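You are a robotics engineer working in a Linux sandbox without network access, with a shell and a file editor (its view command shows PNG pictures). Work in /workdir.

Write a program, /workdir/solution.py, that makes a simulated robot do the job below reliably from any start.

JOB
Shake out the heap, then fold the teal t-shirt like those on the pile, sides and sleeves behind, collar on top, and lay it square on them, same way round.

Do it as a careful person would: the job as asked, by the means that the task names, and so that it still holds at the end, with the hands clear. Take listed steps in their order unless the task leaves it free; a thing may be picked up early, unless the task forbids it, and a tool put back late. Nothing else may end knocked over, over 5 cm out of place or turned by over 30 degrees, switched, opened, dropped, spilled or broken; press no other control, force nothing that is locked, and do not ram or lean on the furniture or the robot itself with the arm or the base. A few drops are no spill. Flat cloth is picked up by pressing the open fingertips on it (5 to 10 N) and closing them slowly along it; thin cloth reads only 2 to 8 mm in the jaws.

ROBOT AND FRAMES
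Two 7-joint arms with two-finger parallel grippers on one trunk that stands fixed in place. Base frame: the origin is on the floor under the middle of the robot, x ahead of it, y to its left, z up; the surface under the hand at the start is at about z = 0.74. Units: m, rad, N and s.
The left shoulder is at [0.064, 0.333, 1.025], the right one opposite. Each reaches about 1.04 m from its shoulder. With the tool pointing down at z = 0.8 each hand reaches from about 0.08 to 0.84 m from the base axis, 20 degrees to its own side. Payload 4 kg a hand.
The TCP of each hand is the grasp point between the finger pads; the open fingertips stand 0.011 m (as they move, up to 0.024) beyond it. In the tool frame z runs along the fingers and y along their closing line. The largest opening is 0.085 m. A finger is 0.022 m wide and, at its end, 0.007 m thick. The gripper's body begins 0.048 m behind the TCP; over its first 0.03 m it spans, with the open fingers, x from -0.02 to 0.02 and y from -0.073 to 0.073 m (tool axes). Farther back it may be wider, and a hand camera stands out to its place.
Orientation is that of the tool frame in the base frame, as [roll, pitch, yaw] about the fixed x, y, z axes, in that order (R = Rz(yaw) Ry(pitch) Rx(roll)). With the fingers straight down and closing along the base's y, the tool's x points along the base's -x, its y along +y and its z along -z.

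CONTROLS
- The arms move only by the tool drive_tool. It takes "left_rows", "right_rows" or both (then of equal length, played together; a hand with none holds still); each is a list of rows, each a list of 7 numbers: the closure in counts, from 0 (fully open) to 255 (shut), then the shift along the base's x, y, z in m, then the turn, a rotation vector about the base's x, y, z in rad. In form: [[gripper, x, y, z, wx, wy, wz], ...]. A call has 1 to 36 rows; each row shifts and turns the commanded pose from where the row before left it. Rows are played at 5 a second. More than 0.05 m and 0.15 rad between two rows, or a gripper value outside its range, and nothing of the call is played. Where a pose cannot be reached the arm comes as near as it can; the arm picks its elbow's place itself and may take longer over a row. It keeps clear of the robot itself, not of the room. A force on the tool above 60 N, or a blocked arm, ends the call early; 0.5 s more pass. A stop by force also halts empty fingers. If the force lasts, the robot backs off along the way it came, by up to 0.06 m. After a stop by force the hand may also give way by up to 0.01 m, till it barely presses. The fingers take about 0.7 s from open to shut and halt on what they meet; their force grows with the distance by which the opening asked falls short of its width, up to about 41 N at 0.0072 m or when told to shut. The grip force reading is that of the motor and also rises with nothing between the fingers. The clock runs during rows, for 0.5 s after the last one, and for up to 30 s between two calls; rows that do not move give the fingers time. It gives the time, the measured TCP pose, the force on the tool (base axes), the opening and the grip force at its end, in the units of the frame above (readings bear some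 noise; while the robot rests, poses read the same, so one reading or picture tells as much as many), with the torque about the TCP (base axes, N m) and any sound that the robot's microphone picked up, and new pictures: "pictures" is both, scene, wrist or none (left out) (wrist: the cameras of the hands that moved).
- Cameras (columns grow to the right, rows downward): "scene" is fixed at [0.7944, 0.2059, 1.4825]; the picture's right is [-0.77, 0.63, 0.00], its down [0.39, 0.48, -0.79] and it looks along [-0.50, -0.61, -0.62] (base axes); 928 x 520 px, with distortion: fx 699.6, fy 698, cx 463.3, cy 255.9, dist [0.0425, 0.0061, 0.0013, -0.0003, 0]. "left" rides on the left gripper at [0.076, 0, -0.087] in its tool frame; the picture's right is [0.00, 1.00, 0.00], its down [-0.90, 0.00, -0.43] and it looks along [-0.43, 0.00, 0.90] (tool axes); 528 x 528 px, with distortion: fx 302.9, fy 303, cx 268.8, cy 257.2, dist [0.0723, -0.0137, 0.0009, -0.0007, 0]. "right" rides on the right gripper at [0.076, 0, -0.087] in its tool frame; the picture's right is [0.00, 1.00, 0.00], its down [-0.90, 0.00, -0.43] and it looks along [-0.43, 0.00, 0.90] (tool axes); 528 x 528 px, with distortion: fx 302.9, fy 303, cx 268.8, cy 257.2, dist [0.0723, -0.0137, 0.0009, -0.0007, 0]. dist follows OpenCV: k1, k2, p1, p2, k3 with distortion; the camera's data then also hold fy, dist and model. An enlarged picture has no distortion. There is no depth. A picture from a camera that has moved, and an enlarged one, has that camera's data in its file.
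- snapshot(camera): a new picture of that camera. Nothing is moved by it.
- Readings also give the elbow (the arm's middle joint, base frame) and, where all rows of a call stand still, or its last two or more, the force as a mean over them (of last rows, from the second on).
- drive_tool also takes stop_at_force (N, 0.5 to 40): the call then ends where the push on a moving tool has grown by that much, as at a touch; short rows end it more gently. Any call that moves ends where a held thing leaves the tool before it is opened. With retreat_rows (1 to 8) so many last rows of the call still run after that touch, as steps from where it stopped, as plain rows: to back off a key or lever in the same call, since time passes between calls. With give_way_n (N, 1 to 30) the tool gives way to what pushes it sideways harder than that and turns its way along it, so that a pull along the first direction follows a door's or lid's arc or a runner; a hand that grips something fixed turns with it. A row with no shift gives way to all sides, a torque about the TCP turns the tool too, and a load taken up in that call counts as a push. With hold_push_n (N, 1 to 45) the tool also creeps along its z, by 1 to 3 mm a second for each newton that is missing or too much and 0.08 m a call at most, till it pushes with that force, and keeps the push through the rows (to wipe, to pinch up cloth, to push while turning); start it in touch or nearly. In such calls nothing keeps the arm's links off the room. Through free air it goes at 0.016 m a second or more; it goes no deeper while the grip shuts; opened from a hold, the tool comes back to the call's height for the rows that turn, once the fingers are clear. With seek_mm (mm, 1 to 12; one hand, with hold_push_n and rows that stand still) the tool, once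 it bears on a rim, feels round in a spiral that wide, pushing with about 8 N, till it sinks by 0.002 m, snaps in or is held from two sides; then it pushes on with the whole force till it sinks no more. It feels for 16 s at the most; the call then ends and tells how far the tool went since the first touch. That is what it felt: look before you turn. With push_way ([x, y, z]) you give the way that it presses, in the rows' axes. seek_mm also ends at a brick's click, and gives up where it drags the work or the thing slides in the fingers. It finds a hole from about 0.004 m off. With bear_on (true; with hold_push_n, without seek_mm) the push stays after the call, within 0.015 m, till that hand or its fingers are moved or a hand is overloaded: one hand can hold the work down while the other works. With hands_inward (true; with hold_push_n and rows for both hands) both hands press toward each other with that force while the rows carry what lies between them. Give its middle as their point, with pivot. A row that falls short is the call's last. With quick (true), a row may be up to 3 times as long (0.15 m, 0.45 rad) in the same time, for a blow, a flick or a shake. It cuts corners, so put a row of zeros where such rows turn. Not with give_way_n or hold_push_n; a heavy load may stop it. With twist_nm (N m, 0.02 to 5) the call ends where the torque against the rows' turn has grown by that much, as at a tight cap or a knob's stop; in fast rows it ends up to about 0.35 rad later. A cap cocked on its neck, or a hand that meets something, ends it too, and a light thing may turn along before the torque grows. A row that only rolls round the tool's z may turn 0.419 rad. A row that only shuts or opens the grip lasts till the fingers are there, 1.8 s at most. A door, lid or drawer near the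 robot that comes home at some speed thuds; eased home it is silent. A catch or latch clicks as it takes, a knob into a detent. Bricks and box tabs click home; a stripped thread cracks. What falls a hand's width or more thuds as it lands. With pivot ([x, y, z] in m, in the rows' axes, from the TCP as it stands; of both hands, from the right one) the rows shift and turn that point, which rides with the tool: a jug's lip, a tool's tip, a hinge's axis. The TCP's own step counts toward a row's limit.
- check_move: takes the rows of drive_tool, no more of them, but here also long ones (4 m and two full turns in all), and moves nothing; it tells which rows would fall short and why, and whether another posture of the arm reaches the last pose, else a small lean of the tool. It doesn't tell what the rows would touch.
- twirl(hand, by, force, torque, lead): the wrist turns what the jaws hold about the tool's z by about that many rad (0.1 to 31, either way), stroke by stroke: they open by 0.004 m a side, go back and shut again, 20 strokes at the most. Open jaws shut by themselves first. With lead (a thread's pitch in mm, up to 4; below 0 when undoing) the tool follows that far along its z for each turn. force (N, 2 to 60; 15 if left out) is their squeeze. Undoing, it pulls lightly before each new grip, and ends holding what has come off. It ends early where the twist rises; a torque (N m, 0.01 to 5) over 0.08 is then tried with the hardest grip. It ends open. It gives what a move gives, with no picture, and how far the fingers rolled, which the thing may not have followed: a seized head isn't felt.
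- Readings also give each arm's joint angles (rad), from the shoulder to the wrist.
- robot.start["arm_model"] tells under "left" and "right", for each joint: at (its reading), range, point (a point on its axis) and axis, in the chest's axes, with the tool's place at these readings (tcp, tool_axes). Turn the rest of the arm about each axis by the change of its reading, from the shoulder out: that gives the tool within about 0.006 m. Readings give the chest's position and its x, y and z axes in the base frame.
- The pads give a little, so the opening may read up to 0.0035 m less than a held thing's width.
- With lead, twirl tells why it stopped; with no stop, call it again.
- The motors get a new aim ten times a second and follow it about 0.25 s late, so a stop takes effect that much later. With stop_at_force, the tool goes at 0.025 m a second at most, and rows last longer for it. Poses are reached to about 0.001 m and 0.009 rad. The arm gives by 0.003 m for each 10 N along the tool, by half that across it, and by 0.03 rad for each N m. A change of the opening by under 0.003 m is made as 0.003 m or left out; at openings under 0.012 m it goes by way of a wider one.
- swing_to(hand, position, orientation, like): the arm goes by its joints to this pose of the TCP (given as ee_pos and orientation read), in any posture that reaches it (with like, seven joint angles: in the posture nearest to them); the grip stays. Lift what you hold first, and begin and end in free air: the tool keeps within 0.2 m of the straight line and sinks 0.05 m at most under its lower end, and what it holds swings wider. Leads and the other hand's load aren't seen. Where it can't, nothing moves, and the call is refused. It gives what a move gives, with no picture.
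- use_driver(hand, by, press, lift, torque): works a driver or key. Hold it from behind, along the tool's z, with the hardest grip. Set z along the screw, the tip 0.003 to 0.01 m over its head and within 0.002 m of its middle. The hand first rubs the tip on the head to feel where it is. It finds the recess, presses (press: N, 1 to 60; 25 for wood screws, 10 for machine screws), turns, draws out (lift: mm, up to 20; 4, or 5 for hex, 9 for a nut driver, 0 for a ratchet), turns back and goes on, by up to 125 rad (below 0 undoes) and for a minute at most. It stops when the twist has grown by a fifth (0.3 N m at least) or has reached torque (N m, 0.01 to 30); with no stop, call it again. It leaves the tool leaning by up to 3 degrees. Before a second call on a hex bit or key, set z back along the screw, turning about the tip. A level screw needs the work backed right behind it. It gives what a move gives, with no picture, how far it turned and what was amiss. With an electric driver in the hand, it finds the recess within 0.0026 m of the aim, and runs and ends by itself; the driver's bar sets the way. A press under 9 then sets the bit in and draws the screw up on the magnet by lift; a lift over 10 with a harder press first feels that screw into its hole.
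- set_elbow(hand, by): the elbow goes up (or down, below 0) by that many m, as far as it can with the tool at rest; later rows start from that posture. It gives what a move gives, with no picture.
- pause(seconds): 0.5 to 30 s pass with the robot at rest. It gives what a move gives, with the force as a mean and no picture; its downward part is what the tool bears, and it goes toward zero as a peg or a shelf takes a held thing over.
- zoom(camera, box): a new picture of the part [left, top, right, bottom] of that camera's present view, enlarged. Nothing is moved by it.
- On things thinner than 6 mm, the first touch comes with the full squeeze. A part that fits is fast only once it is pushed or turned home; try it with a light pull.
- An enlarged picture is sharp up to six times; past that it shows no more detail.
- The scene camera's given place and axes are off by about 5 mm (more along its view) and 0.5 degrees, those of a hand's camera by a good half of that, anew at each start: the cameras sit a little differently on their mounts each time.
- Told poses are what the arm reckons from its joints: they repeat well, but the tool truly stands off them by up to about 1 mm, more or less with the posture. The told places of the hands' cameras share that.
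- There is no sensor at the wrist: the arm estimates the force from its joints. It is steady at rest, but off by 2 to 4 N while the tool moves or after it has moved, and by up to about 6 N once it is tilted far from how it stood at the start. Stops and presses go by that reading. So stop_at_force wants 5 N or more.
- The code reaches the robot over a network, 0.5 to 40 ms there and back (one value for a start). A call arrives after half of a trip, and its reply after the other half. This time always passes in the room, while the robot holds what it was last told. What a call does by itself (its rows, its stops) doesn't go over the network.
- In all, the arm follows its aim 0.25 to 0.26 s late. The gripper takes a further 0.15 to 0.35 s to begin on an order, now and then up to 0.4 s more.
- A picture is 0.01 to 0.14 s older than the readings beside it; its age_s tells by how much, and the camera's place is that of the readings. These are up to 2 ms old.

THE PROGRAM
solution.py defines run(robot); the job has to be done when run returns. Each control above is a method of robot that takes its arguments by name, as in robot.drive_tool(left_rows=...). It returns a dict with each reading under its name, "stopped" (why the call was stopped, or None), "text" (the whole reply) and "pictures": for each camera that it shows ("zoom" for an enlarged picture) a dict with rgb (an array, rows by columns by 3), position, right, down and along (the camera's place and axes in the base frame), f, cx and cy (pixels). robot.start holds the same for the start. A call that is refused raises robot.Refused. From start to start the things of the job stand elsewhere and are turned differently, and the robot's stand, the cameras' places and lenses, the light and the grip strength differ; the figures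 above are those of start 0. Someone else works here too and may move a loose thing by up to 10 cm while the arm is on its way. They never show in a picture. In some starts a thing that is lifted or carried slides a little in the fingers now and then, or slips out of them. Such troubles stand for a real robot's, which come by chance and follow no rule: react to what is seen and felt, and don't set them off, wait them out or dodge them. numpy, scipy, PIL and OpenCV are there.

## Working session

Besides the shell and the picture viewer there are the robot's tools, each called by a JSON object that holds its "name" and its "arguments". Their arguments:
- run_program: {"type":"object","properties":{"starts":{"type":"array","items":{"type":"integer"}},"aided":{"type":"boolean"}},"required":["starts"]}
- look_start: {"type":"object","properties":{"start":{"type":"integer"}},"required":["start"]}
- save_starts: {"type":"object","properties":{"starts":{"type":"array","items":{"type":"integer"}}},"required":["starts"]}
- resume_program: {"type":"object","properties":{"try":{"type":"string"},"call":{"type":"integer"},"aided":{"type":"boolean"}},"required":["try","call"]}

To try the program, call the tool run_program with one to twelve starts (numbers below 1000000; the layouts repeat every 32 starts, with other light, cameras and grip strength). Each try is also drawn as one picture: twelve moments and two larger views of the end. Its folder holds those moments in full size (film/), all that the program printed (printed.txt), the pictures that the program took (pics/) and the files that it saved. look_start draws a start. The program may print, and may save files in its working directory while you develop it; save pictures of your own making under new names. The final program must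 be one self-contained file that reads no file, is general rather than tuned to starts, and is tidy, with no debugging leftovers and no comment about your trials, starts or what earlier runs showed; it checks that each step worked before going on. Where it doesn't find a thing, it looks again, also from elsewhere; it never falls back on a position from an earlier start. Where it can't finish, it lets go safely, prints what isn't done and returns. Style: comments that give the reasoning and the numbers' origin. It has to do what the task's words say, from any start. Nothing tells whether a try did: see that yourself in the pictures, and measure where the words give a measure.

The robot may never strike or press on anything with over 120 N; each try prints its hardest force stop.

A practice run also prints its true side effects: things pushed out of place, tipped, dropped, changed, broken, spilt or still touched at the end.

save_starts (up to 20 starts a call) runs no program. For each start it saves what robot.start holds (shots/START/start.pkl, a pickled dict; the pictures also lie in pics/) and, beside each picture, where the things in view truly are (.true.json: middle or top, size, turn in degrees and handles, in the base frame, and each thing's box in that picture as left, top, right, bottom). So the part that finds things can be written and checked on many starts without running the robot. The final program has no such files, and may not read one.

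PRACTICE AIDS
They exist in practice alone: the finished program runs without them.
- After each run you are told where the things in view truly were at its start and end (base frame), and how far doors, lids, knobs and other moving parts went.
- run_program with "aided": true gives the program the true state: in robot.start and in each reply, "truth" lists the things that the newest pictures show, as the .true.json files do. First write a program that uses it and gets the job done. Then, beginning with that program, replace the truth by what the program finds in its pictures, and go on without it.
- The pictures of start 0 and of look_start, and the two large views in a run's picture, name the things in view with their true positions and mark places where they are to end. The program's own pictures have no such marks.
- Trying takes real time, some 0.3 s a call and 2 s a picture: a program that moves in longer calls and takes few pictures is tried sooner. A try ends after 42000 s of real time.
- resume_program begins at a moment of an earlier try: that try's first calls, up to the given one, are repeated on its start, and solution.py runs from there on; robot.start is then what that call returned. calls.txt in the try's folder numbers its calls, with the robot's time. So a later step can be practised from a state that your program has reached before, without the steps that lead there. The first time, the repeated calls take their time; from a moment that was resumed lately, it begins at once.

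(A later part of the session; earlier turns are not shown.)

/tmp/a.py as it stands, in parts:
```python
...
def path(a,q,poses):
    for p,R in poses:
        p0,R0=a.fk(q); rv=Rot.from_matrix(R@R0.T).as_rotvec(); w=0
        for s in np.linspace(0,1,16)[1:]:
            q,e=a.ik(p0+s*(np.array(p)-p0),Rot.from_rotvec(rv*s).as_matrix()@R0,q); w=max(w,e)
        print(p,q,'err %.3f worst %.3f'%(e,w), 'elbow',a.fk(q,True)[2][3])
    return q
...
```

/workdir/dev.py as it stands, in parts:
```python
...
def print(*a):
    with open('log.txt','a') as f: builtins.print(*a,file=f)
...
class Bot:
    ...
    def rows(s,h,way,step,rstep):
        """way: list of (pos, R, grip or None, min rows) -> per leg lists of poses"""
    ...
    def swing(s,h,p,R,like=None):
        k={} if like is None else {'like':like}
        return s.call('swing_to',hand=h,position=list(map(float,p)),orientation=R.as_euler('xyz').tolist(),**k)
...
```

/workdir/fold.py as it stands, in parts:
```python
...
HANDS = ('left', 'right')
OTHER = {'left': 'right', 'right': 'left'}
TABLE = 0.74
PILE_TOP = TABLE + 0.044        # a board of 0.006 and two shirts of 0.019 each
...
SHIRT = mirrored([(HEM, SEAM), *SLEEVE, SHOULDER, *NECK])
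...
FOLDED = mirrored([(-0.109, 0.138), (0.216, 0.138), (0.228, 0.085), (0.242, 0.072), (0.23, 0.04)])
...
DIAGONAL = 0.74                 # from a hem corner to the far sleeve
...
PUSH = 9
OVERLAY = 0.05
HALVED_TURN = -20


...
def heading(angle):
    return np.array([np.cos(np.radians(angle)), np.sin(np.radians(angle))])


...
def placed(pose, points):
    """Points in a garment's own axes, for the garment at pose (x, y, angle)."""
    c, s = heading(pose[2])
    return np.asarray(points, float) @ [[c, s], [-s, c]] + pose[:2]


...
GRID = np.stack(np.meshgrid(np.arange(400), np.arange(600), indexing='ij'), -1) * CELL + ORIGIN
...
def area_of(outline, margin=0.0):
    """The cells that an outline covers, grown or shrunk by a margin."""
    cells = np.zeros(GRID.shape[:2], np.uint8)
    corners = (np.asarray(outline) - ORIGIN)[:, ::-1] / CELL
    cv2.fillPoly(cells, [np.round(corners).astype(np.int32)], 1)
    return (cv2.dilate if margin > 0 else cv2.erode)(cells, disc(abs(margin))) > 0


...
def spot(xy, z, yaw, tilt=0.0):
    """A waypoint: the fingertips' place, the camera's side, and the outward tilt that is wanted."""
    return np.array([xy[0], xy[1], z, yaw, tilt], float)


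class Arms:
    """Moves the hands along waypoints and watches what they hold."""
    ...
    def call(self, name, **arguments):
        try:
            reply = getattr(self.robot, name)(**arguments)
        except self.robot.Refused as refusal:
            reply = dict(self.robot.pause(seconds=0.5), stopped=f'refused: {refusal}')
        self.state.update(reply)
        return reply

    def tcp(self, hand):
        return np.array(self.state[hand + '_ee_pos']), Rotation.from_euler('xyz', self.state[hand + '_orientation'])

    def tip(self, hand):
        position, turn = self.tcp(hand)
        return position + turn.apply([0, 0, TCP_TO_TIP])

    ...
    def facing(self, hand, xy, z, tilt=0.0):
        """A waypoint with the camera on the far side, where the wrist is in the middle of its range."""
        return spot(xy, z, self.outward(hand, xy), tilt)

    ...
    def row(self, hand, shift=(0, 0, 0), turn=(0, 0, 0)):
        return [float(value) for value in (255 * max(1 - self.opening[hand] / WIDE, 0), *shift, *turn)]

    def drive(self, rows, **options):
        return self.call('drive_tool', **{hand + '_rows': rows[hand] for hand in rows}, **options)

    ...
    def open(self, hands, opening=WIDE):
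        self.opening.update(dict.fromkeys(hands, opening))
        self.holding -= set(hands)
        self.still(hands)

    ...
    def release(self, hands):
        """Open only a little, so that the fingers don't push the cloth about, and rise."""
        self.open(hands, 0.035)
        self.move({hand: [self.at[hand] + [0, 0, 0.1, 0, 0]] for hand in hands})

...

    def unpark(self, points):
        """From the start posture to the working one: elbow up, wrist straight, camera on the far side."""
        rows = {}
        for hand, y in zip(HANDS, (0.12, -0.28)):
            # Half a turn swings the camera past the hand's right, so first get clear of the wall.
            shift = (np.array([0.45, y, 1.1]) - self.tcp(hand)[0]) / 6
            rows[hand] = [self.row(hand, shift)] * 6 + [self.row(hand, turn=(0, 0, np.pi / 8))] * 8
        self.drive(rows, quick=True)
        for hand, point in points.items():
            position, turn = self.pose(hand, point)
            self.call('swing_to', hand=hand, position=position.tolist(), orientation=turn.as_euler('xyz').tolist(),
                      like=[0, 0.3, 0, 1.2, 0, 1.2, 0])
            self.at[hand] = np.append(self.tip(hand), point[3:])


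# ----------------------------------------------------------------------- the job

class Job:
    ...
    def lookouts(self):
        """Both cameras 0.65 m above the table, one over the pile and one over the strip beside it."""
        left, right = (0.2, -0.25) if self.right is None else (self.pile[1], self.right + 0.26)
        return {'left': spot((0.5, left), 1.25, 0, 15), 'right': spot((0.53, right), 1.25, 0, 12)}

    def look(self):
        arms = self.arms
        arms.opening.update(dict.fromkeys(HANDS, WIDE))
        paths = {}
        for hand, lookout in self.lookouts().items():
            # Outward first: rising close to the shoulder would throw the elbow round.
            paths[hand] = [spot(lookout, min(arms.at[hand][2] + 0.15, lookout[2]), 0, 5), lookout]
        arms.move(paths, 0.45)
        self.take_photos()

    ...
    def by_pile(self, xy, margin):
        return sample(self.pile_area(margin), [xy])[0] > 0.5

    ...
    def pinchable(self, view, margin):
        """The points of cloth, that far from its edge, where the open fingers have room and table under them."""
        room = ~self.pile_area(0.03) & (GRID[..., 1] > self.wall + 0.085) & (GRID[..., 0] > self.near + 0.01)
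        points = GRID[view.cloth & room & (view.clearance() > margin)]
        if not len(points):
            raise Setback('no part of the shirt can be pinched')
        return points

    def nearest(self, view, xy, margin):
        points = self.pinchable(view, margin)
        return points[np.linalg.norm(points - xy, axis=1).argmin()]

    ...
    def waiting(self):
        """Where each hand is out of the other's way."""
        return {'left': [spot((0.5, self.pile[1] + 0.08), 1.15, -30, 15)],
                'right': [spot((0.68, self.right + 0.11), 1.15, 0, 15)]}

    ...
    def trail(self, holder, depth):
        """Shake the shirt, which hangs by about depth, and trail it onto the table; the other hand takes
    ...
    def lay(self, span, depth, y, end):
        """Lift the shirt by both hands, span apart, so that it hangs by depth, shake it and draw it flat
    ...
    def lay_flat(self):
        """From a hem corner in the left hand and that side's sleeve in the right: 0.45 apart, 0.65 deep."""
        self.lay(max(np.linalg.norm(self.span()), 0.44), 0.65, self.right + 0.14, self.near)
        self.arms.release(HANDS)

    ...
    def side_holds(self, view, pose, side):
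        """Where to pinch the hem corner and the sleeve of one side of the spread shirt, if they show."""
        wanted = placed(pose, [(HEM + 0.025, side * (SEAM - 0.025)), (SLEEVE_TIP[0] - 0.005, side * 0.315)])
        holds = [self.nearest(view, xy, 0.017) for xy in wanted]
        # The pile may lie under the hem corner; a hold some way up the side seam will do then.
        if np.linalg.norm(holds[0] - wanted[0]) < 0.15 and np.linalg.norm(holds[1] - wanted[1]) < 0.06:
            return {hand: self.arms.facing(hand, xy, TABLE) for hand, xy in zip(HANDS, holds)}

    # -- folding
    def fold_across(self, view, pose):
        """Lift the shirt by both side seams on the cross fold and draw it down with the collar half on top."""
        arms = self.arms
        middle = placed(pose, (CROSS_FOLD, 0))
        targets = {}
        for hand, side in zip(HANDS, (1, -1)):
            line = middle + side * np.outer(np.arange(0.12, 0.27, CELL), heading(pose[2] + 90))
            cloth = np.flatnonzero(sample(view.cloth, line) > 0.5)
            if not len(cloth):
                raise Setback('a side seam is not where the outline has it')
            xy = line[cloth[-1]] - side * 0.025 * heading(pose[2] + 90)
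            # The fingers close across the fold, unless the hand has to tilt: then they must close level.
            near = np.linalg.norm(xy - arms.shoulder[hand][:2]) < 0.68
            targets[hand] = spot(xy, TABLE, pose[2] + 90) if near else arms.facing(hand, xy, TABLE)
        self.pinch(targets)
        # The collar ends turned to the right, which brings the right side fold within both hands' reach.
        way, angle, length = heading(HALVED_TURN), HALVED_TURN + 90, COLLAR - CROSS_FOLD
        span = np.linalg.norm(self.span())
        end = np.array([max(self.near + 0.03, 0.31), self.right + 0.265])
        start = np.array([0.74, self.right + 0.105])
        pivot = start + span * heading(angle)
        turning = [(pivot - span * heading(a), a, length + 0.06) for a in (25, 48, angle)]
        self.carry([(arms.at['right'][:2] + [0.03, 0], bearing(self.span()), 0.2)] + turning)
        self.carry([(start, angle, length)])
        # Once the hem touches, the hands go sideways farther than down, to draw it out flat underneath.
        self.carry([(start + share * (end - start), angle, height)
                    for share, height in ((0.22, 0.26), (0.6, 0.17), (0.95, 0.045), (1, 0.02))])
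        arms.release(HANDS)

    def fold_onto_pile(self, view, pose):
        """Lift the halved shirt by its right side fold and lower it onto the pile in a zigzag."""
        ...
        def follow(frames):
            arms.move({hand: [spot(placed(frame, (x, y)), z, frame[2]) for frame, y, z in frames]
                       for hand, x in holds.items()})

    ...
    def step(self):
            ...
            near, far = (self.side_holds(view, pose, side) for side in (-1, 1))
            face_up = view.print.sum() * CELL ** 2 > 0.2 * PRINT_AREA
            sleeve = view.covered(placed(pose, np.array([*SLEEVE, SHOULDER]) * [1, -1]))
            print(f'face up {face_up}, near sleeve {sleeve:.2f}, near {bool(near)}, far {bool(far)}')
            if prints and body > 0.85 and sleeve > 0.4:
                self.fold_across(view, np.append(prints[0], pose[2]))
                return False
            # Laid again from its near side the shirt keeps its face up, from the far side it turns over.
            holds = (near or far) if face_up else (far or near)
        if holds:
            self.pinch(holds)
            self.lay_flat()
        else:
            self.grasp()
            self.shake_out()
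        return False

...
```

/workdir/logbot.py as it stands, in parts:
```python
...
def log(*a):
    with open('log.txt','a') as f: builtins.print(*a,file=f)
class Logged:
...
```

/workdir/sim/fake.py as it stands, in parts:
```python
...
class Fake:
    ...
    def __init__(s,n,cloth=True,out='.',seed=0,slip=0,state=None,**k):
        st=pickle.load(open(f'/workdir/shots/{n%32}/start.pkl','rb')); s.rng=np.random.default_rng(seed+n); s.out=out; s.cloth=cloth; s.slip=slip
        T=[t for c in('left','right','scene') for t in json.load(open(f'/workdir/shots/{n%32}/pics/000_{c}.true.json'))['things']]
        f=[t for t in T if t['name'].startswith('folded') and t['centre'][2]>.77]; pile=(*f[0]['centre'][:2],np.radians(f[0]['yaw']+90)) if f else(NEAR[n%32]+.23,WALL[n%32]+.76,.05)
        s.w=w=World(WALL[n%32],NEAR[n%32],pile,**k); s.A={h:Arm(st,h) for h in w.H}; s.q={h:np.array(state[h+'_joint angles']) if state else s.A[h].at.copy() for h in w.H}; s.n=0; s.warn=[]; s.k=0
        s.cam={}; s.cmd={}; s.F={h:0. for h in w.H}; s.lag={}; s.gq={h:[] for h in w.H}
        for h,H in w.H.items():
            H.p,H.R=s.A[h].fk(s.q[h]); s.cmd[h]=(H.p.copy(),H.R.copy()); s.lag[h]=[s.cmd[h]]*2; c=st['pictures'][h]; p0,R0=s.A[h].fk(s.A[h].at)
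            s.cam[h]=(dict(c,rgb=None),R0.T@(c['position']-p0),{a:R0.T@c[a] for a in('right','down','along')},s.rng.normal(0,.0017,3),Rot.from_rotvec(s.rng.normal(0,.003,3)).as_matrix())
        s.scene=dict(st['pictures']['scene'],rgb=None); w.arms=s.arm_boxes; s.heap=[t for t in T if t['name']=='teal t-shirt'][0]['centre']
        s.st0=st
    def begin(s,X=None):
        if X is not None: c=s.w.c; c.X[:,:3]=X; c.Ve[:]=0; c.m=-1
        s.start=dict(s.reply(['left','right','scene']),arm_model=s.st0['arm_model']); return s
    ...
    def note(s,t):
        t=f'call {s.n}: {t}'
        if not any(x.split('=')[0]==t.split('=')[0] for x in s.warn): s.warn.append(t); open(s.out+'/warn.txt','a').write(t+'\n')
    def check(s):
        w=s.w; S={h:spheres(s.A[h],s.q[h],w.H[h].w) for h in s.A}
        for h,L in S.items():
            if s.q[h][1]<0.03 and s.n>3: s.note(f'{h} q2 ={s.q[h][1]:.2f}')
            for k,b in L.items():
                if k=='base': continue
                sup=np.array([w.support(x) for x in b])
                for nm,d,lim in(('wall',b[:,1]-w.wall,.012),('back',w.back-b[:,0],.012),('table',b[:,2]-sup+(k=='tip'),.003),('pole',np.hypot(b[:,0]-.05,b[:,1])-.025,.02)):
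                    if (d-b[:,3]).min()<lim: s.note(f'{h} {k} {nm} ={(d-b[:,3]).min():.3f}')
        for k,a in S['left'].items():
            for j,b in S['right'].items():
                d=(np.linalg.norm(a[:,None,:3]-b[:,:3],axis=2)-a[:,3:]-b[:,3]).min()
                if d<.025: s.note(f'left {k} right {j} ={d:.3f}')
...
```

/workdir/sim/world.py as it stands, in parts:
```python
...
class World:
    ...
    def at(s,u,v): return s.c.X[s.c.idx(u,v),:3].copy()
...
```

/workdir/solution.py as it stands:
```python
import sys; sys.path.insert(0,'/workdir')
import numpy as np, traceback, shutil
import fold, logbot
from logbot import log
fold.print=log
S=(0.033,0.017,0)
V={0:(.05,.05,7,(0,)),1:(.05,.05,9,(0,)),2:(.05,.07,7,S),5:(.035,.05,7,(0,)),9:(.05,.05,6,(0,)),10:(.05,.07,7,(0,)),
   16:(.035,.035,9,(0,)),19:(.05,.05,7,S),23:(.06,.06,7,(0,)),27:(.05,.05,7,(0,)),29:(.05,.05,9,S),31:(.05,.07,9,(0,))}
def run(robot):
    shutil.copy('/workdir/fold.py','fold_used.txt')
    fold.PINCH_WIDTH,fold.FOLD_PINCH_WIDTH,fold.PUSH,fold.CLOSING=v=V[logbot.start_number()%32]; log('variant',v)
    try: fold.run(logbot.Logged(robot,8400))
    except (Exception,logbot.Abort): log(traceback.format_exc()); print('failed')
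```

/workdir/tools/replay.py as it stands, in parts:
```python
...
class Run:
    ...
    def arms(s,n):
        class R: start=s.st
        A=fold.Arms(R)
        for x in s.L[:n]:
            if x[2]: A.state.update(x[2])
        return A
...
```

View /workdir/v/a.png

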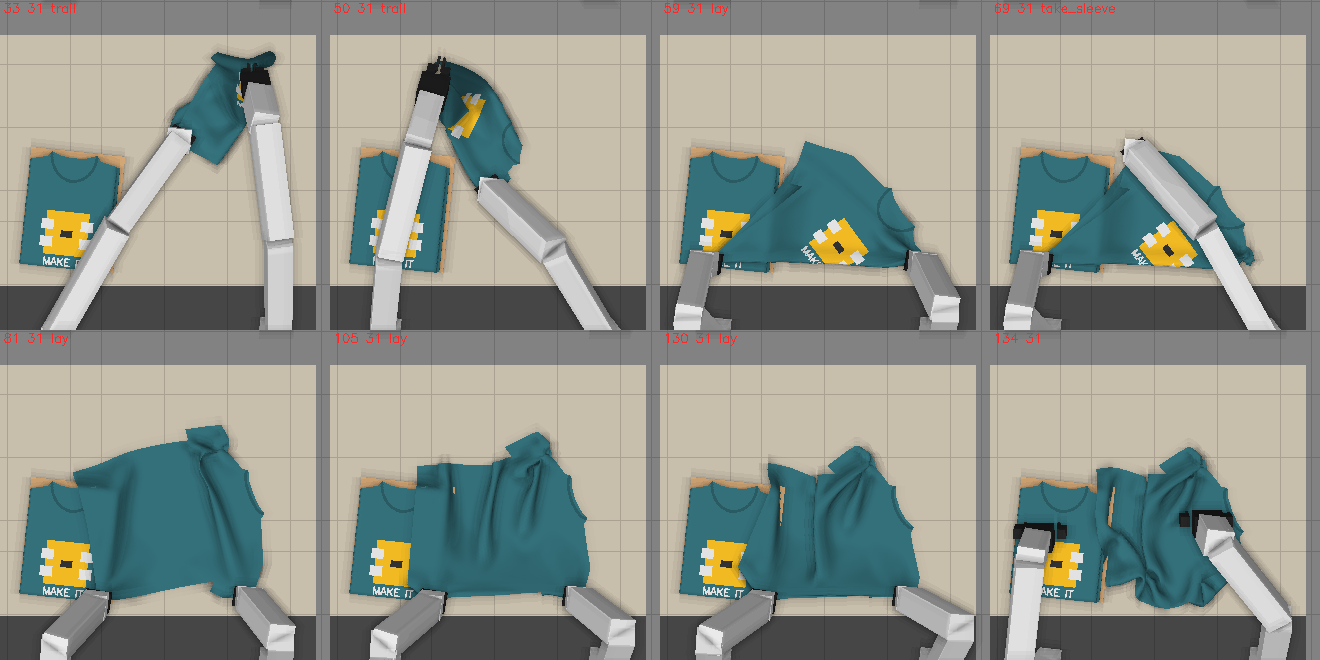

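```bash
cd /workdir; python - <<'E'
s=open('fold.py').read()
s=s.replace('''            # Half a turn swings the camera past the hand's right, so first get clear of the wall.
            shift = (np.array([0.45, y, 1.1]) - self.tcp(hand)[0]) / 6
            rows[hand] = [self.row(hand, shift)] * 6 + [self.row(hand, turn=(0, 0, np.pi / 8))] * 8
        self.drive(rows, quick=True)
''','''            # Half a turn swings the camera past the hand's right, so first get clear of the wall.
            shift = (np.array([0.45, y, 1.15]) - self.tcp(hand)[0]) / 8
            rows[hand] = [self.row(hand, shift)] * 8
        self.drive(rows, quick=True)
        # Turned by rows, the elbow would drift towards the wall; by its joints it stays where it is wanted.
''').replace("zip(HANDS, (0.12, -0.28))","zip(HANDS, (0.15, -0.26))")
s=s.replace('''        holds = [self.nearest(view, xy, 0.017) for xy in wanted]
        # The pile may lie under the hem corner; a hold some way up the side seam will do then.
        if np.linalg.norm(holds[0] - wanted[0]) < 0.15 and np.linalg.norm(holds[1] - wanted[1]) < 0.06:
            return {hand: self.arms.facing(hand, xy, TABLE) for hand, xy in zip(HANDS, holds)}
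''','''        # Where the hem lies on the pile it can't be seen, and the outline has to do.
        on_pile = GRID[area_of(placed(pose, SHIRT), -0.025) & area_of(placed(self.pile, FOLDED), -0.03)]
        points = np.vstack([self.pinchable(view, 0.017), on_pile])
        holds = [points[np.linalg.norm(points - xy, axis=1).argmin()] for xy in wanted]
        if np.linalg.norm(holds[0] - wanted[0]) < 0.08 and np.linalg.norm(holds[1] - wanted[1]) < 0.1:
            return {hand: self.arms.facing(hand, xy, PILE_TOP if self.by_pile(xy, 0) else TABLE)
                    for hand, xy in zip(HANDS, holds)}
''')
s=s.replace("holds = (near or far) if face_up else (far or near)","holds = (near or far) if face_up else far")
open('fold.py','w').write(s)
f=open('sim/fake.py').read()
f=f.replace("            if s.q[h][1]<0.03 and s.n>3: s.note(f'{h} q2 ={s.q[h][1]:.2f}')\n","            if s.q[h][1]<-0.1 and s.n>3: s.note(f'{h} q2 ={s.q[h][1]:.2f}')\n            e=L['upper'][-1,1]-w.wall\n            if e<.115: s.note(f'{h} elbow wall ={e:.3f}')\n")
open('sim/fake.py','w').write(f)
E
cat > dry.py <<'E'
"""development only: the whole motion sequence with no cloth, never lower than FLOOR"""
import sys; sys.path.insert(0,'/workdir')
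import numpy as np, traceback, fold, logbot
from fold import *
from logbot import log
def dry(robot,FLOOR=.91,whole=True,survey=None):
    fold.print=log
    class A(Arms):
        def check_hold(s): pass
        def move(s,paths,speed=.25):
            paths={h:[np.r_[p[:2],max(p[2],FLOOR),p[3:]] for p in P] for h,P in paths.items()}
            try: Arms.move(s,paths,speed)
            except Setback as e: log('SETBACK',e)
            for h in paths:
                if np.linalg.norm(s.at[h][:3]-paths[h][-1][:3])>.01: log('SHORT',h,s.at[h].round(3),paths[h][-1].round(3))
        def pinch(s,targets,opening,unsure=0): s.opening.update(dict.fromkeys(targets,opening)); s.move({h:[p+[0,0,.09,0,0],p] for h,p in targets.items()},.4)
    class J(Job):
        def take_extreme(s,hand,direction,watch):
            a=s.arms; a.move({hand:[watch]},.4); xy=s.next or a.at[OTHER[hand]][:2]+direction*.36; s.next=None; s.pinch({hand:a.facing(hand,xy,TABLE)})
        def take_photos(s):
            if s.pile is None: Job.take_photos(s)
    j=J(robot); j.arms=a=A(robot); j.next=None
    if survey: survey(j)
    else: j.survey()
    log('pile',j.pile.round(3),'wall',j.wall,'near',j.near)
    if not whole: return
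    y=j.right; a.move({**j.waiting(),'right':[a.facing('right',(.55,y+.16),z,t) for z,t in((1.02,20),(.82,0))]},.4)
    j.trail('right',.58); a.open(['right']); j.trail('left',DIAGONAL)
    j.lay(.64,.46,y+.105,max(j.near+.02,j.pile[0]-.11)); e=a.at['right'][0]; a.release(['right']); w=spot((e+.27,y+.36),1.15,0,20)
    a.move({'right':[spot((.5,y+.2),1.,0),w]},.4); j.next=(e+.43,y+.52); j.take_extreme('right',None,w); j.lay_flat(); j.look()
    pose=np.array([j.near+.25,y+.31,-78.])
    class V: cloth=area_of(placed(pose,SHIRT)).astype(float)
    j.fold_across(V,pose); j.look()
    pose=np.r_[np.array([max(j.near+.03,.31),y+.265])+.205*heading(70)+.113*heading(-20),-20.]
    j.fold_onto_pile(V,pose); j.look()
E
cat > sim/drytest.py <<'E'
import sys; sys.path.insert(0,'/workdir')
from fake import *
import dry, fold, logbot, os
from multiprocessing import Pool
def job(n):
    out=f'/tmp/dry{n}'; os.makedirs(out,exist_ok=True); os.chdir(out); open('log.txt','w'); f=Fake(n,False,out); f.picture=lambda n:dict(rgb=np.ones((8,8,3)),position=np.ones(3),cx=1,cy=1,f=1); f.begin()
    def survey(j):
        j.arms.unpark(j.lookouts()); p=f.w.pile; j.pile=np.r_[p[:2]-.06*fold.heading(np.degrees(p[2])),np.degrees(p[2])]; j.wall=f.w.wall; j.right=max(j.wall,j.pile[1]-.7); j.near=max(.26,j.pile[0]-.17)
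    R=logbot.Logged(f,1e9,False); dry.dry(R,0,survey=survey)
    W={i+1:x[3].split('<dry')[0].split('<')[-1] for i,x in enumerate(R.L)}
    print(n,f.w.wall,f.w.pile.round(2),'; '.join(x[5:]+'('+W[int(x[5:].split(':')[0])]+')' for x in f.warn),[l for l in open('log.txt') if l.startswith('S')],flush=True)
with Pool(2) as p: p.map(job,[int(a) for a in sys.argv[1:]] or range(32),1)
E
cd sim; time timeout 550 python drytest.py
```

```text
0 -0.6 [ 0.44  0.11 -0.19] 43: right elbow wall =0.113(fold_across); 44: right elbow wall =0.101(fold_across); 52: left q2 =-0.11(fold_onto_pile) []
1 -0.703 [0.44 0.06 0.02] 52: left cam right wrist =0.024(fold_onto_pile); 52: left q2 =-0.12(fold_onto_pile) []
2 -0.54 [0.49 0.16 0.19] 41: right elbow wall =0.109(fold_across); 42: right elbow wall =0.089(fold_across); 43: right elbow wall =0.088(fold_across); 43: right upper wall =0.012(fold_across); 44: right elbow wall =0.069(fold_across); 50: left cam right wrist =0.023(fold_onto_pile); 52: left cam right wrist =0.006(fold_onto_pile); 52: left wrist right fore =0.021(fold_onto_pile); 52: left wrist right wrist =0.023(fold_onto_pile); 52: left q2 =-0.11(fold_onto_pile); 53: left cam right wrist =0.010(fold_onto_pile) []
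3 -0.537 [ 0.42  0.21 -0.02] 41: right elbow wall =0.108(fold_across); 42: right elbow wall =0.106(fold_across); 43: right elbow wall =0.107(fold_across); 44: right elbow wall =0.091(fold_across); 50: left cam right wrist =0.021(fold_onto_pile); 50: left q2 =-0.14(fold_onto_pile); 52: left cam right wrist =0.021(fold_onto_pile); 52: left q2 =-0.14(fold_onto_pile); 53: left q2 =-0.21(fold_onto_pile) []
4 -0.585 [ 0.41  0.21 -0.12] 50: left cam right wrist =0.022(fold_onto_pile); 50: left q2 =-0.10(fold_onto_pile); 52: left q2 =-0.17(fold_onto_pile); 53: left q2 =-0.19(fold_onto_pile) []
5 -0.6 [0.47 0.2  0.02] 50: left cam right wrist =0.021(fold_onto_pile); 52: left cam right wrist =0.025(fold_onto_pile); 52: left q2 =-0.12(fold_onto_pile); 53: left cam right wrist =0.024(fold_onto_pile) []
6 -0.545 [ 0.46  0.18 -0.14] 41: right elbow wall =0.109(fold_across); 42: right elbow wall =0.107(fold_across); 43: right elbow wall =0.107(fold_across); 44: right elbow wall =0.084(fold_across); 52: left cam right wrist =0.024(fold_onto_pile) []
7 -0.535 [ 0.48  0.23 -0.02] 43: right elbow wall =0.110(fold_across); 44: right elbow wall =0.113(fold_across); 50: left cam right wrist =0.020(fold_onto_pile); 52: left cam right wrist =0.017(fold_onto_pile); 52: left q2 =-0.10(fold_onto_pile); 53: left cam right wrist =0.024(fold_onto_pile) []
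8 -0.597 [0.42 0.09 0.07] 1: right joint step =0.76(unpark); 43: right elbow wall =0.102(fold_across); 44: right elbow wall =0.089(fold_across); 52: left cam right wrist =0.024(fold_onto_pile); 52: left q2 =-0.14(fold_onto_pile); 53: left q2 =-0.19(fold_onto_pile) []
9 -0.5 [0.43 0.26 0.05] 41: right elbow wall =0.105(fold_across); 42: right elbow wall =0.095(fold_across); 43: right elbow wall =0.100(fold_across); 44: right elbow wall =0.095(fold_across); 50: left cam right wrist =0.022(fold_onto_pile); 50: left q2 =-0.20(fold_onto_pile); 52: left q2 =-0.15(fold_onto_pile); 52: left cam right wrist =0.019(fold_onto_pile); 53: left q2 =-0.21(fold_onto_pile); 53: left cam right wrist =0.024(fold_onto_pile) []
10 -0.497 [0.52 0.26 0.05] 41: right elbow wall =0.112(fold_across); 42: right elbow wall =0.103(fold_across); 43: right elbow wall =0.107(fold_across); 44: right elbow wall =0.101(fold_across); 49: left cam right wrist =0.023(fold_onto_pile); 50: left cam right wrist =0.014(fold_onto_pile); 52: left cam right wrist =0.012(fold_onto_pile); 53: left cam right wrist =0.021(fold_onto_pile) []
11 -0.49 [0.42 0.2  0.1 ] 24: right elbow wall =0.112(lay); 25: right elbow wall =0.112(release); 35: right elbow wall =0.112(lay_flat); 36: right elbow wall =0.107(lay_flat); 41: right elbow wall =0.099(fold_across); 42: right elbow wall =0.060(fold_across); 42: right upper wall =0.010(fold_across); 43: right elbow wall =0.061(fold_across); 43: right upper wall =0.011(fold_across); 43: right fore wall =0.003(fold_across); 44: right elbow wall =0.046(fold_across); 44: right upper wall =-0.004(fold_across); 44: right fore wall =0.001(fold_across); 46: right elbow wall =0.107(fold_across); 47: right elbow wall =0.093(look); 48: right elbow wall =0.114(fold_onto_pile); 50: left cam right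 wrist =0.025(fold_onto_pile); 52: left cam right wrist =0.021(fold_onto_pile); 52: left q2 =-0.10(fold_onto_pile); 53: left q2 =-0.25(fold_onto_pile); 53: left cam right wrist =0.021(fold_onto_pile); 56: right elbow wall =0.112(look) []
12 -0.535 [ 0.48  0.16 -0.09] 41: right elbow wall =0.114(fold_across); 42: right elbow wall =0.086(fold_across); 43: right elbow wall =0.084(fold_across); 43: right upper wall =0.008(fold_across); 43: right fore wall =0.009(fold_across); 44: right elbow wall =0.065(fold_across); 46: right elbow wall =0.115(fold_across); 52: left cam right wrist =0.019(fold_onto_pile) []
13 -0.497 [0.47 0.26 0.05] 41: right elbow wall =0.105(fold_across); 42: right elbow wall =0.096(fold_across); 43: right elbow wall =0.100(fold_across); 44: right elbow wall =0.097(fold_across); 50: left cam right wrist =0.020(fold_onto_pile); 52: left cam right wrist =0.014(fold_onto_pile); 52: left q2 =-0.10(fold_onto_pile); 53: left cam right wrist =0.022(fold_onto_pile) []
14 -0.6 [ 0.44  0.1  -0.12] 43: right elbow wall =0.105(fold_across); 44: right elbow wall =0.093(fold_across); 52: left q2 =-0.11(fold_onto_pile); 53: left q2 =-0.10(fold_onto_pile) []
15 -0.587 [ 0.43  0.17 -0.12] 43: right elbow wall =0.112(fold_across); 50: left q2 =-0.10(fold_onto_pile); 52: left q2 =-0.10(fold_onto_pile); 53: left q2 =-0.15(fold_onto_pile) []
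16 -0.502 [ 0.5   0.18 -0.12] 41: right elbow wall =0.109(fold_across); 42: right elbow wall =0.070(fold_across); 43: right elbow wall =0.071(fold_across); 43: right upper wall =0.009(fold_across); 43: right fore wall =0.004(fold_across); 44: right elbow wall =0.060(fold_across); 44: right upper wall =0.010(fold_across); 46: right elbow wall =0.105(fold_across); 47: right elbow wall =0.107(look); 50: left cam right wrist =0.022(fold_onto_pile); 52: left cam right wrist =0.020(fold_onto_pile) []
17 -0.492 [0.47 0.27 0.05] 41: right elbow wall =0.113(fold_across); 42: right elbow wall =0.093(fold_across); 43: right elbow wall =0.098(fold_across); 44: right elbow wall =0.096(fold_across); 50: left cam right wrist =0.020(fold_onto_pile); 52: left cam right wrist =0.014(fold_onto_pile); 52: left q2 =-0.11(fold_onto_pile); 53: left cam right wrist =0.023(fold_onto_pile) []
18 -0.6 [0.43 0.14 0.23] 43: right elbow wall =0.111(fold_across); 44: right elbow wall =0.099(fold_across); 50: left cam right wrist =0.021(fold_onto_pile); 52: left cam right wrist =0.010(fold_onto_pile); 52: left q2 =-0.15(fold_onto_pile); 53: left q2 =-0.21(fold_onto_pile); 53: left cam right wrist =0.020(fold_onto_pile) []
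19 -0.49 [ 0.44  0.22 -0.1 ] 41: right elbow wall =0.111(fold_across); 42: right elbow wall =0.070(fold_across); 43: right elbow wall =0.072(fold_across); 43: right upper wall =0.012(fold_across); 43: right fore wall =0.006(fold_across); 44: right elbow wall =0.062(fold_across); 46: right elbow wall =0.106(fold_across); 47: right elbow wall =0.106(look); 50: left cam right wrist =0.025(fold_onto_pile); 50: left q2 =-0.15(fold_onto_pile); 52: left q2 =-0.11(fold_onto_pile); 52: left cam right wrist =0.024(fold_onto_pile); 53: left q2 =-0.10(fold_onto_pile) []
20 -0.495 [ 0.52  0.2  -0.14] 24: right elbow wall =0.115(lay); 25: right elbow wall =0.115(release); 41: right elbow wall =0.106(fold_across); 42: right elbow wall =0.077(fold_across); 43: right elbow wall =0.079(fold_across); 43: right upper wall =0.006(fold_across); 43: right fore wall =0.011(fold_across); 44: right elbow wall =0.069(fold_across); 46: right elbow wall =0.109(fold_across); 47: right elbow wall =0.111(look); 50: left cam right wrist =0.021(fold_onto_pile); 52: left cam right wrist =0.022(fold_onto_pile) []
21 -0.603 [ 0.42  0.13 -0.03] 1: right joint step =0.49(unpark); 43: right elbow wall =0.104(fold_across); 44: right elbow wall =0.107(fold_across); 52: left cam right wrist =0.023(fold_onto_pile); 52: left q2 =-0.14(fold_onto_pile); 53: left q2 =-0.19(fold_onto_pile) []
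22 -0.593 [ 0.42  0.07 -0.03] 42: right elbow wall =0.114(fold_across); 43: right elbow wall =0.114(fold_across); 44: right elbow wall =0.085(fold_across); 52: left q2 =-0.10(fold_onto_pile); 53: left q2 =-0.13(fold_onto_pile) []
23 -0.49 [0.43 0.27 0.05] 41: right elbow wall =0.111(fold_across); 42: right elbow wall =0.091(fold_across); 43: right elbow wall =0.096(fold_across); 44: right elbow wall =0.094(fold_across); 50: left cam right wrist =0.022(fold_onto_pile); 50: left q2 =-0.11(fold_onto_pile); 52: left q2 =-0.17(fold_onto_pile); 52: left cam right wrist =0.020(fold_onto_pile); 53: left q2 =-0.20(fold_onto_pile); 53: left cam right wrist =0.024(fold_onto_pile) []
24 -0.5 [ 0.49  0.28 -0.31] 50: left cam right wrist =0.022(fold_onto_pile); 50: left q2 =-0.15(fold_onto_pile); 52: left q2 =-0.11(fold_onto_pile) []
25 -0.487 [0.43 0.27 0.05] 41: right elbow wall =0.110(fold_across); 42: right elbow wall =0.090(fold_across); 43: right elbow wall =0.095(fold_across); 44: right elbow wall =0.093(fold_across); 50: left cam right wrist =0.022(fold_onto_pile); 50: left q2 =-0.12(fold_onto_pile); 52: left q2 =-0.17(fold_onto_pile); 52: left cam right wrist =0.020(fold_onto_pile); 53: left q2 =-0.19(fold_onto_pile); 53: left cam right wrist =0.024(fold_onto_pile) []
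26 -0.54 [ 0.49  0.19 -0.14] 41: right elbow wall =0.110(fold_across); 42: right elbow wall =0.108(fold_across); 43: right elbow wall =0.109(fold_across); 44: right elbow wall =0.097(fold_across); 50: left cam right wrist =0.022(fold_onto_pile); 52: left cam right wrist =0.022(fold_onto_pile) []
27 -0.5 [0.41 0.28 0.02] 41: right elbow wall =0.115(fold_across); 42: right elbow wall =0.105(fold_across); 43: right elbow wall =0.110(fold_across); 44: right elbow wall =0.110(fold_across); 50: left cam right wrist =0.022(fold_onto_pile); 50: left q2 =-0.16(fold_onto_pile); 52: left q2 =-0.24(fold_onto_pile); 52: left cam right wrist =0.022(fold_onto_pile); 53: left q2 =-0.23(fold_onto_pile) []
28 -0.54 [ 0.48  0.29 -0.16] 50: left cam right wrist =0.020(fold_onto_pile); 50: left q2 =-0.17(fold_onto_pile); 52: left q2 =-0.13(fold_onto_pile) []
29 -0.5 [0.5  0.23 0.02] 41: right elbow wall =0.107(fold_across); 42: right elbow wall =0.087(fold_across); 43: right elbow wall =0.090(fold_across); 43: right upper wall =0.011(fold_across); 44: right elbow wall =0.075(fold_across); 50: left cam right wrist =0.021(fold_onto_pile); 52: left cam right wrist =0.013(fold_onto_pile); 53: left cam right wrist =0.021(fold_onto_pile) []
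30 -0.492 [0.42 0.26 0.17] 41: right elbow wall =0.115(fold_across); 42: right elbow wall =0.085(fold_across); 43: right elbow wall =0.089(fold_across); 44: right elbow wall =0.083(fold_across); 50: left cam right wrist =0.021(fold_onto_pile); 50: left q2 =-0.16(fold_onto_pile); 52: left q2 =-0.12(fold_onto_pile); 52: left cam right wrist =0.022(fold_onto_pile); 53: left q2 =-0.27(fold_onto_pile); 53: left cam right wrist =0.021(fold_onto_pile) []
31 -0.482 [ 0.44  0.3  -0.1 ] 41: right elbow wall =0.107(fold_across); 42: right elbow wall =0.107(fold_across); 43: right elbow wall =0.114(fold_across); 50: left cam right wrist =0.022(fold_onto_pile); 50: left q2 =-0.18(fold_onto_pile); 52: left q2 =-0.23(fold_onto_pile); 53: left q2 =-0.10(fold_onto_pile) []
real	0m44.883s
user	1m26.744s
sys	0m0.754s
```

```bash
cd /workdir; python - <<'E'
s=open('fold.py').read()
s=s.replace('''    def unpark(self, points):
        """From the start posture to the working one: elbow up, wrist straight, camera on the far side."""
''','''    def swing(self, hand, point, inward=0.0):
        """Go by the joints into the working posture: elbow up, or turned inward by so many rad.

        Rows let the elbow drift, by 0.1 sideways when the hand makes half a turn.
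        """
        position, turn = self.pose(hand, point)
        self.call('swing_to', hand=hand, position=position.tolist(), orientation=turn.as_euler('xyz').tolist(),
                  like=[inward, 0.3, inward, 1.2, 0, 1.2, 0])
        self.at[hand] = np.append(self.tip(hand), point[3:])

    def unpark(self, points):
        """From the start posture, which has the cameras on the near side, to the working one."""
''')
i=s.index("        # Turned by rows, the elbow would drift"); j=s.index("# ----------------------------------------------------------------------- the job")
s=s[:i]+'''        for hand, point in points.items():
            self.swing(hand, point)


'''+s[j:]
s=s.replace('''            paths[hand] = [spot(lookout, min(arms.at[hand][2] + 0.15, lookout[2]), 0, 5), lookout]
        arms.move(paths, 0.45)
''','''            paths[hand] = [spot(lookout, min(arms.at[hand][2] + 0.15, lookout[2]), 0, 5)]
        arms.move(paths, 0.45)
        for hand, lookout in self.lookouts().items():
            arms.swing(hand, lookout)
''')
s=s.replace('''        self.pinch(targets)
        # The collar ends''','''        # The turn that follows would carry the right elbow to the wall.
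        arms.swing('right', spot(targets['right'][:2] + [0.05, -0.05], 1.0, targets['right'][3]), INWARD)
        self.pinch(targets)
        # The collar ends''').replace("OVERLAY = 0.05\n","OVERLAY = 0.05\nINWARD = 0.9\n")
s=s.replace('''            arms.move({hand: [spot(placed(frame, (x, y)), z, frame[2]) for frame, y, z in frames]
                       for hand, x in holds.items()})''','''            # High up the right hand has to tilt; the left tilts with it to keep its camera clear.
            arms.move({hand: [spot(placed(frame, (x, y)), z, frame[2], min(60 * (z - PILE_TOP), 14) * (hand == 'left'))
                              for frame, y, z in frames] for hand, x in holds.items()})''')
open('fold.py','w').write(s)
t=open('sim/drytest.py').read()
t=t.replace("'; '.join(x[5:]+'('+W[int(x[5:].split(':')[0])]+')' for x in f.warn)","'; '.join(f'{k}{v[0]}({v[1]} {W[v[1]]})' for k,v in f.worst.items())")
open('sim/drytest.py','w').write(t)
f=open('sim/fake.py').read()
f=f.replace("        t=f'call {s.n}: {t}'\n","        k,_,v=t.partition('='); v=float(v.split()[0]) if v else 0; big=any(w in k for w in('step','reach','long')); s.worst=getattr(s,'worst',{})\n        if k not in s.worst or (v>s.worst[k][0])==big: s.worst[k]=(v,s.n)\n        t=f'call {s.n}: {t}'\n")
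f=f.replace("s.q[h][1]<-0.1 and","s.q[h][1]<-0.35 and").replace("s.warn=[];","s.warn=[]; s.worst={};")
open('sim/fake.py','w').write(f)
E
cd sim; time timeout 550 python drytest.py
```

```text
0 -0.6 [ 0.44  0.11 -0.19]  []
1 -0.703 [0.44 0.06 0.02]  []
2 -0.54 [0.49 0.16 0.19] left cam right wrist 0.018(55 fold_onto_pile); left q2 -0.36(57 fold_onto_pile); left fore right fore 0.023(60 fold_onto_pile); left wrist right fore 0.025(60 fold_onto_pile) []
3 -0.537 [ 0.42  0.21 -0.02] left q2 -0.47(57 fold_onto_pile) []
4 -0.585 [ 0.41  0.21 -0.12] left q2 -0.46(57 fold_onto_pile) []
5 -0.6 [0.47 0.2  0.02]  []
6 -0.545 [ 0.46  0.18 -0.14]  []
7 -0.535 [ 0.48  0.23 -0.02]  []
9 -0.5 [0.43 0.26 0.05] left q2 -0.47(57 fold_onto_pile) []
8 -0.597 [0.42 0.09 0.07] right joint step 0.76(1 unpark); left q2 -0.47(57 fold_onto_pile) []
10 -0.497 [0.52 0.26 0.05]  []
11 -0.49 [0.42 0.2  0.1 ] right elbow wall 0.107(36 lay_flat); left q2 -0.52(57 fold_onto_pile) []
12 -0.535 [ 0.48  0.16 -0.09]  []
13 -0.497 [0.47 0.26 0.05]  []
14 -0.6 [ 0.44  0.1  -0.12]  []
15 -0.587 [ 0.43  0.17 -0.12] left q2 -0.41(57 fold_onto_pile) []
16 -0.502 [ 0.5   0.18 -0.12]  []
17 -0.492 [0.47 0.27 0.05]  []
18 -0.6 [0.43 0.14 0.23] left cam right wrist 0.019(55 fold_onto_pile); left q2 -0.51(57 fold_onto_pile) []
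19 -0.49 [ 0.44  0.22 -0.1 ] left q2 -0.37(57 fold_onto_pile) []
20 -0.495 [ 0.52  0.2  -0.14] right elbow wall 0.115(25 release) []
21 -0.603 [ 0.42  0.13 -0.03] right joint step 0.49(1 unpark); left q2 -0.45(57 fold_onto_pile) []
22 -0.593 [ 0.42  0.07 -0.03] left q2 -0.4(57 fold_onto_pile) []
23 -0.49 [0.43 0.27 0.05] left q2 -0.47(57 fold_onto_pile) []
24 -0.5 [ 0.49  0.28 -0.31]  []
25 -0.487 [0.43 0.27 0.05] left q2 -0.47(57 fold_onto_pile) []
26 -0.54 [ 0.49  0.19 -0.14]  []
27 -0.5 [0.41 0.28 0.02] left q2 -0.51(57 fold_onto_pile) []
28 -0.54 [ 0.48  0.29 -0.16]  []
29 -0.5 [0.5  0.23 0.02]  []
30 -0.492 [0.42 0.26 0.17] left q2 -0.53(57 fold_onto_pile) []
31 -0.482 [ 0.44  0.3  -0.1 ] left q2 -0.39(57 fold_onto_pile) []
real	0m46.720s
user	1m31.138s
sys	0m0.726s
```

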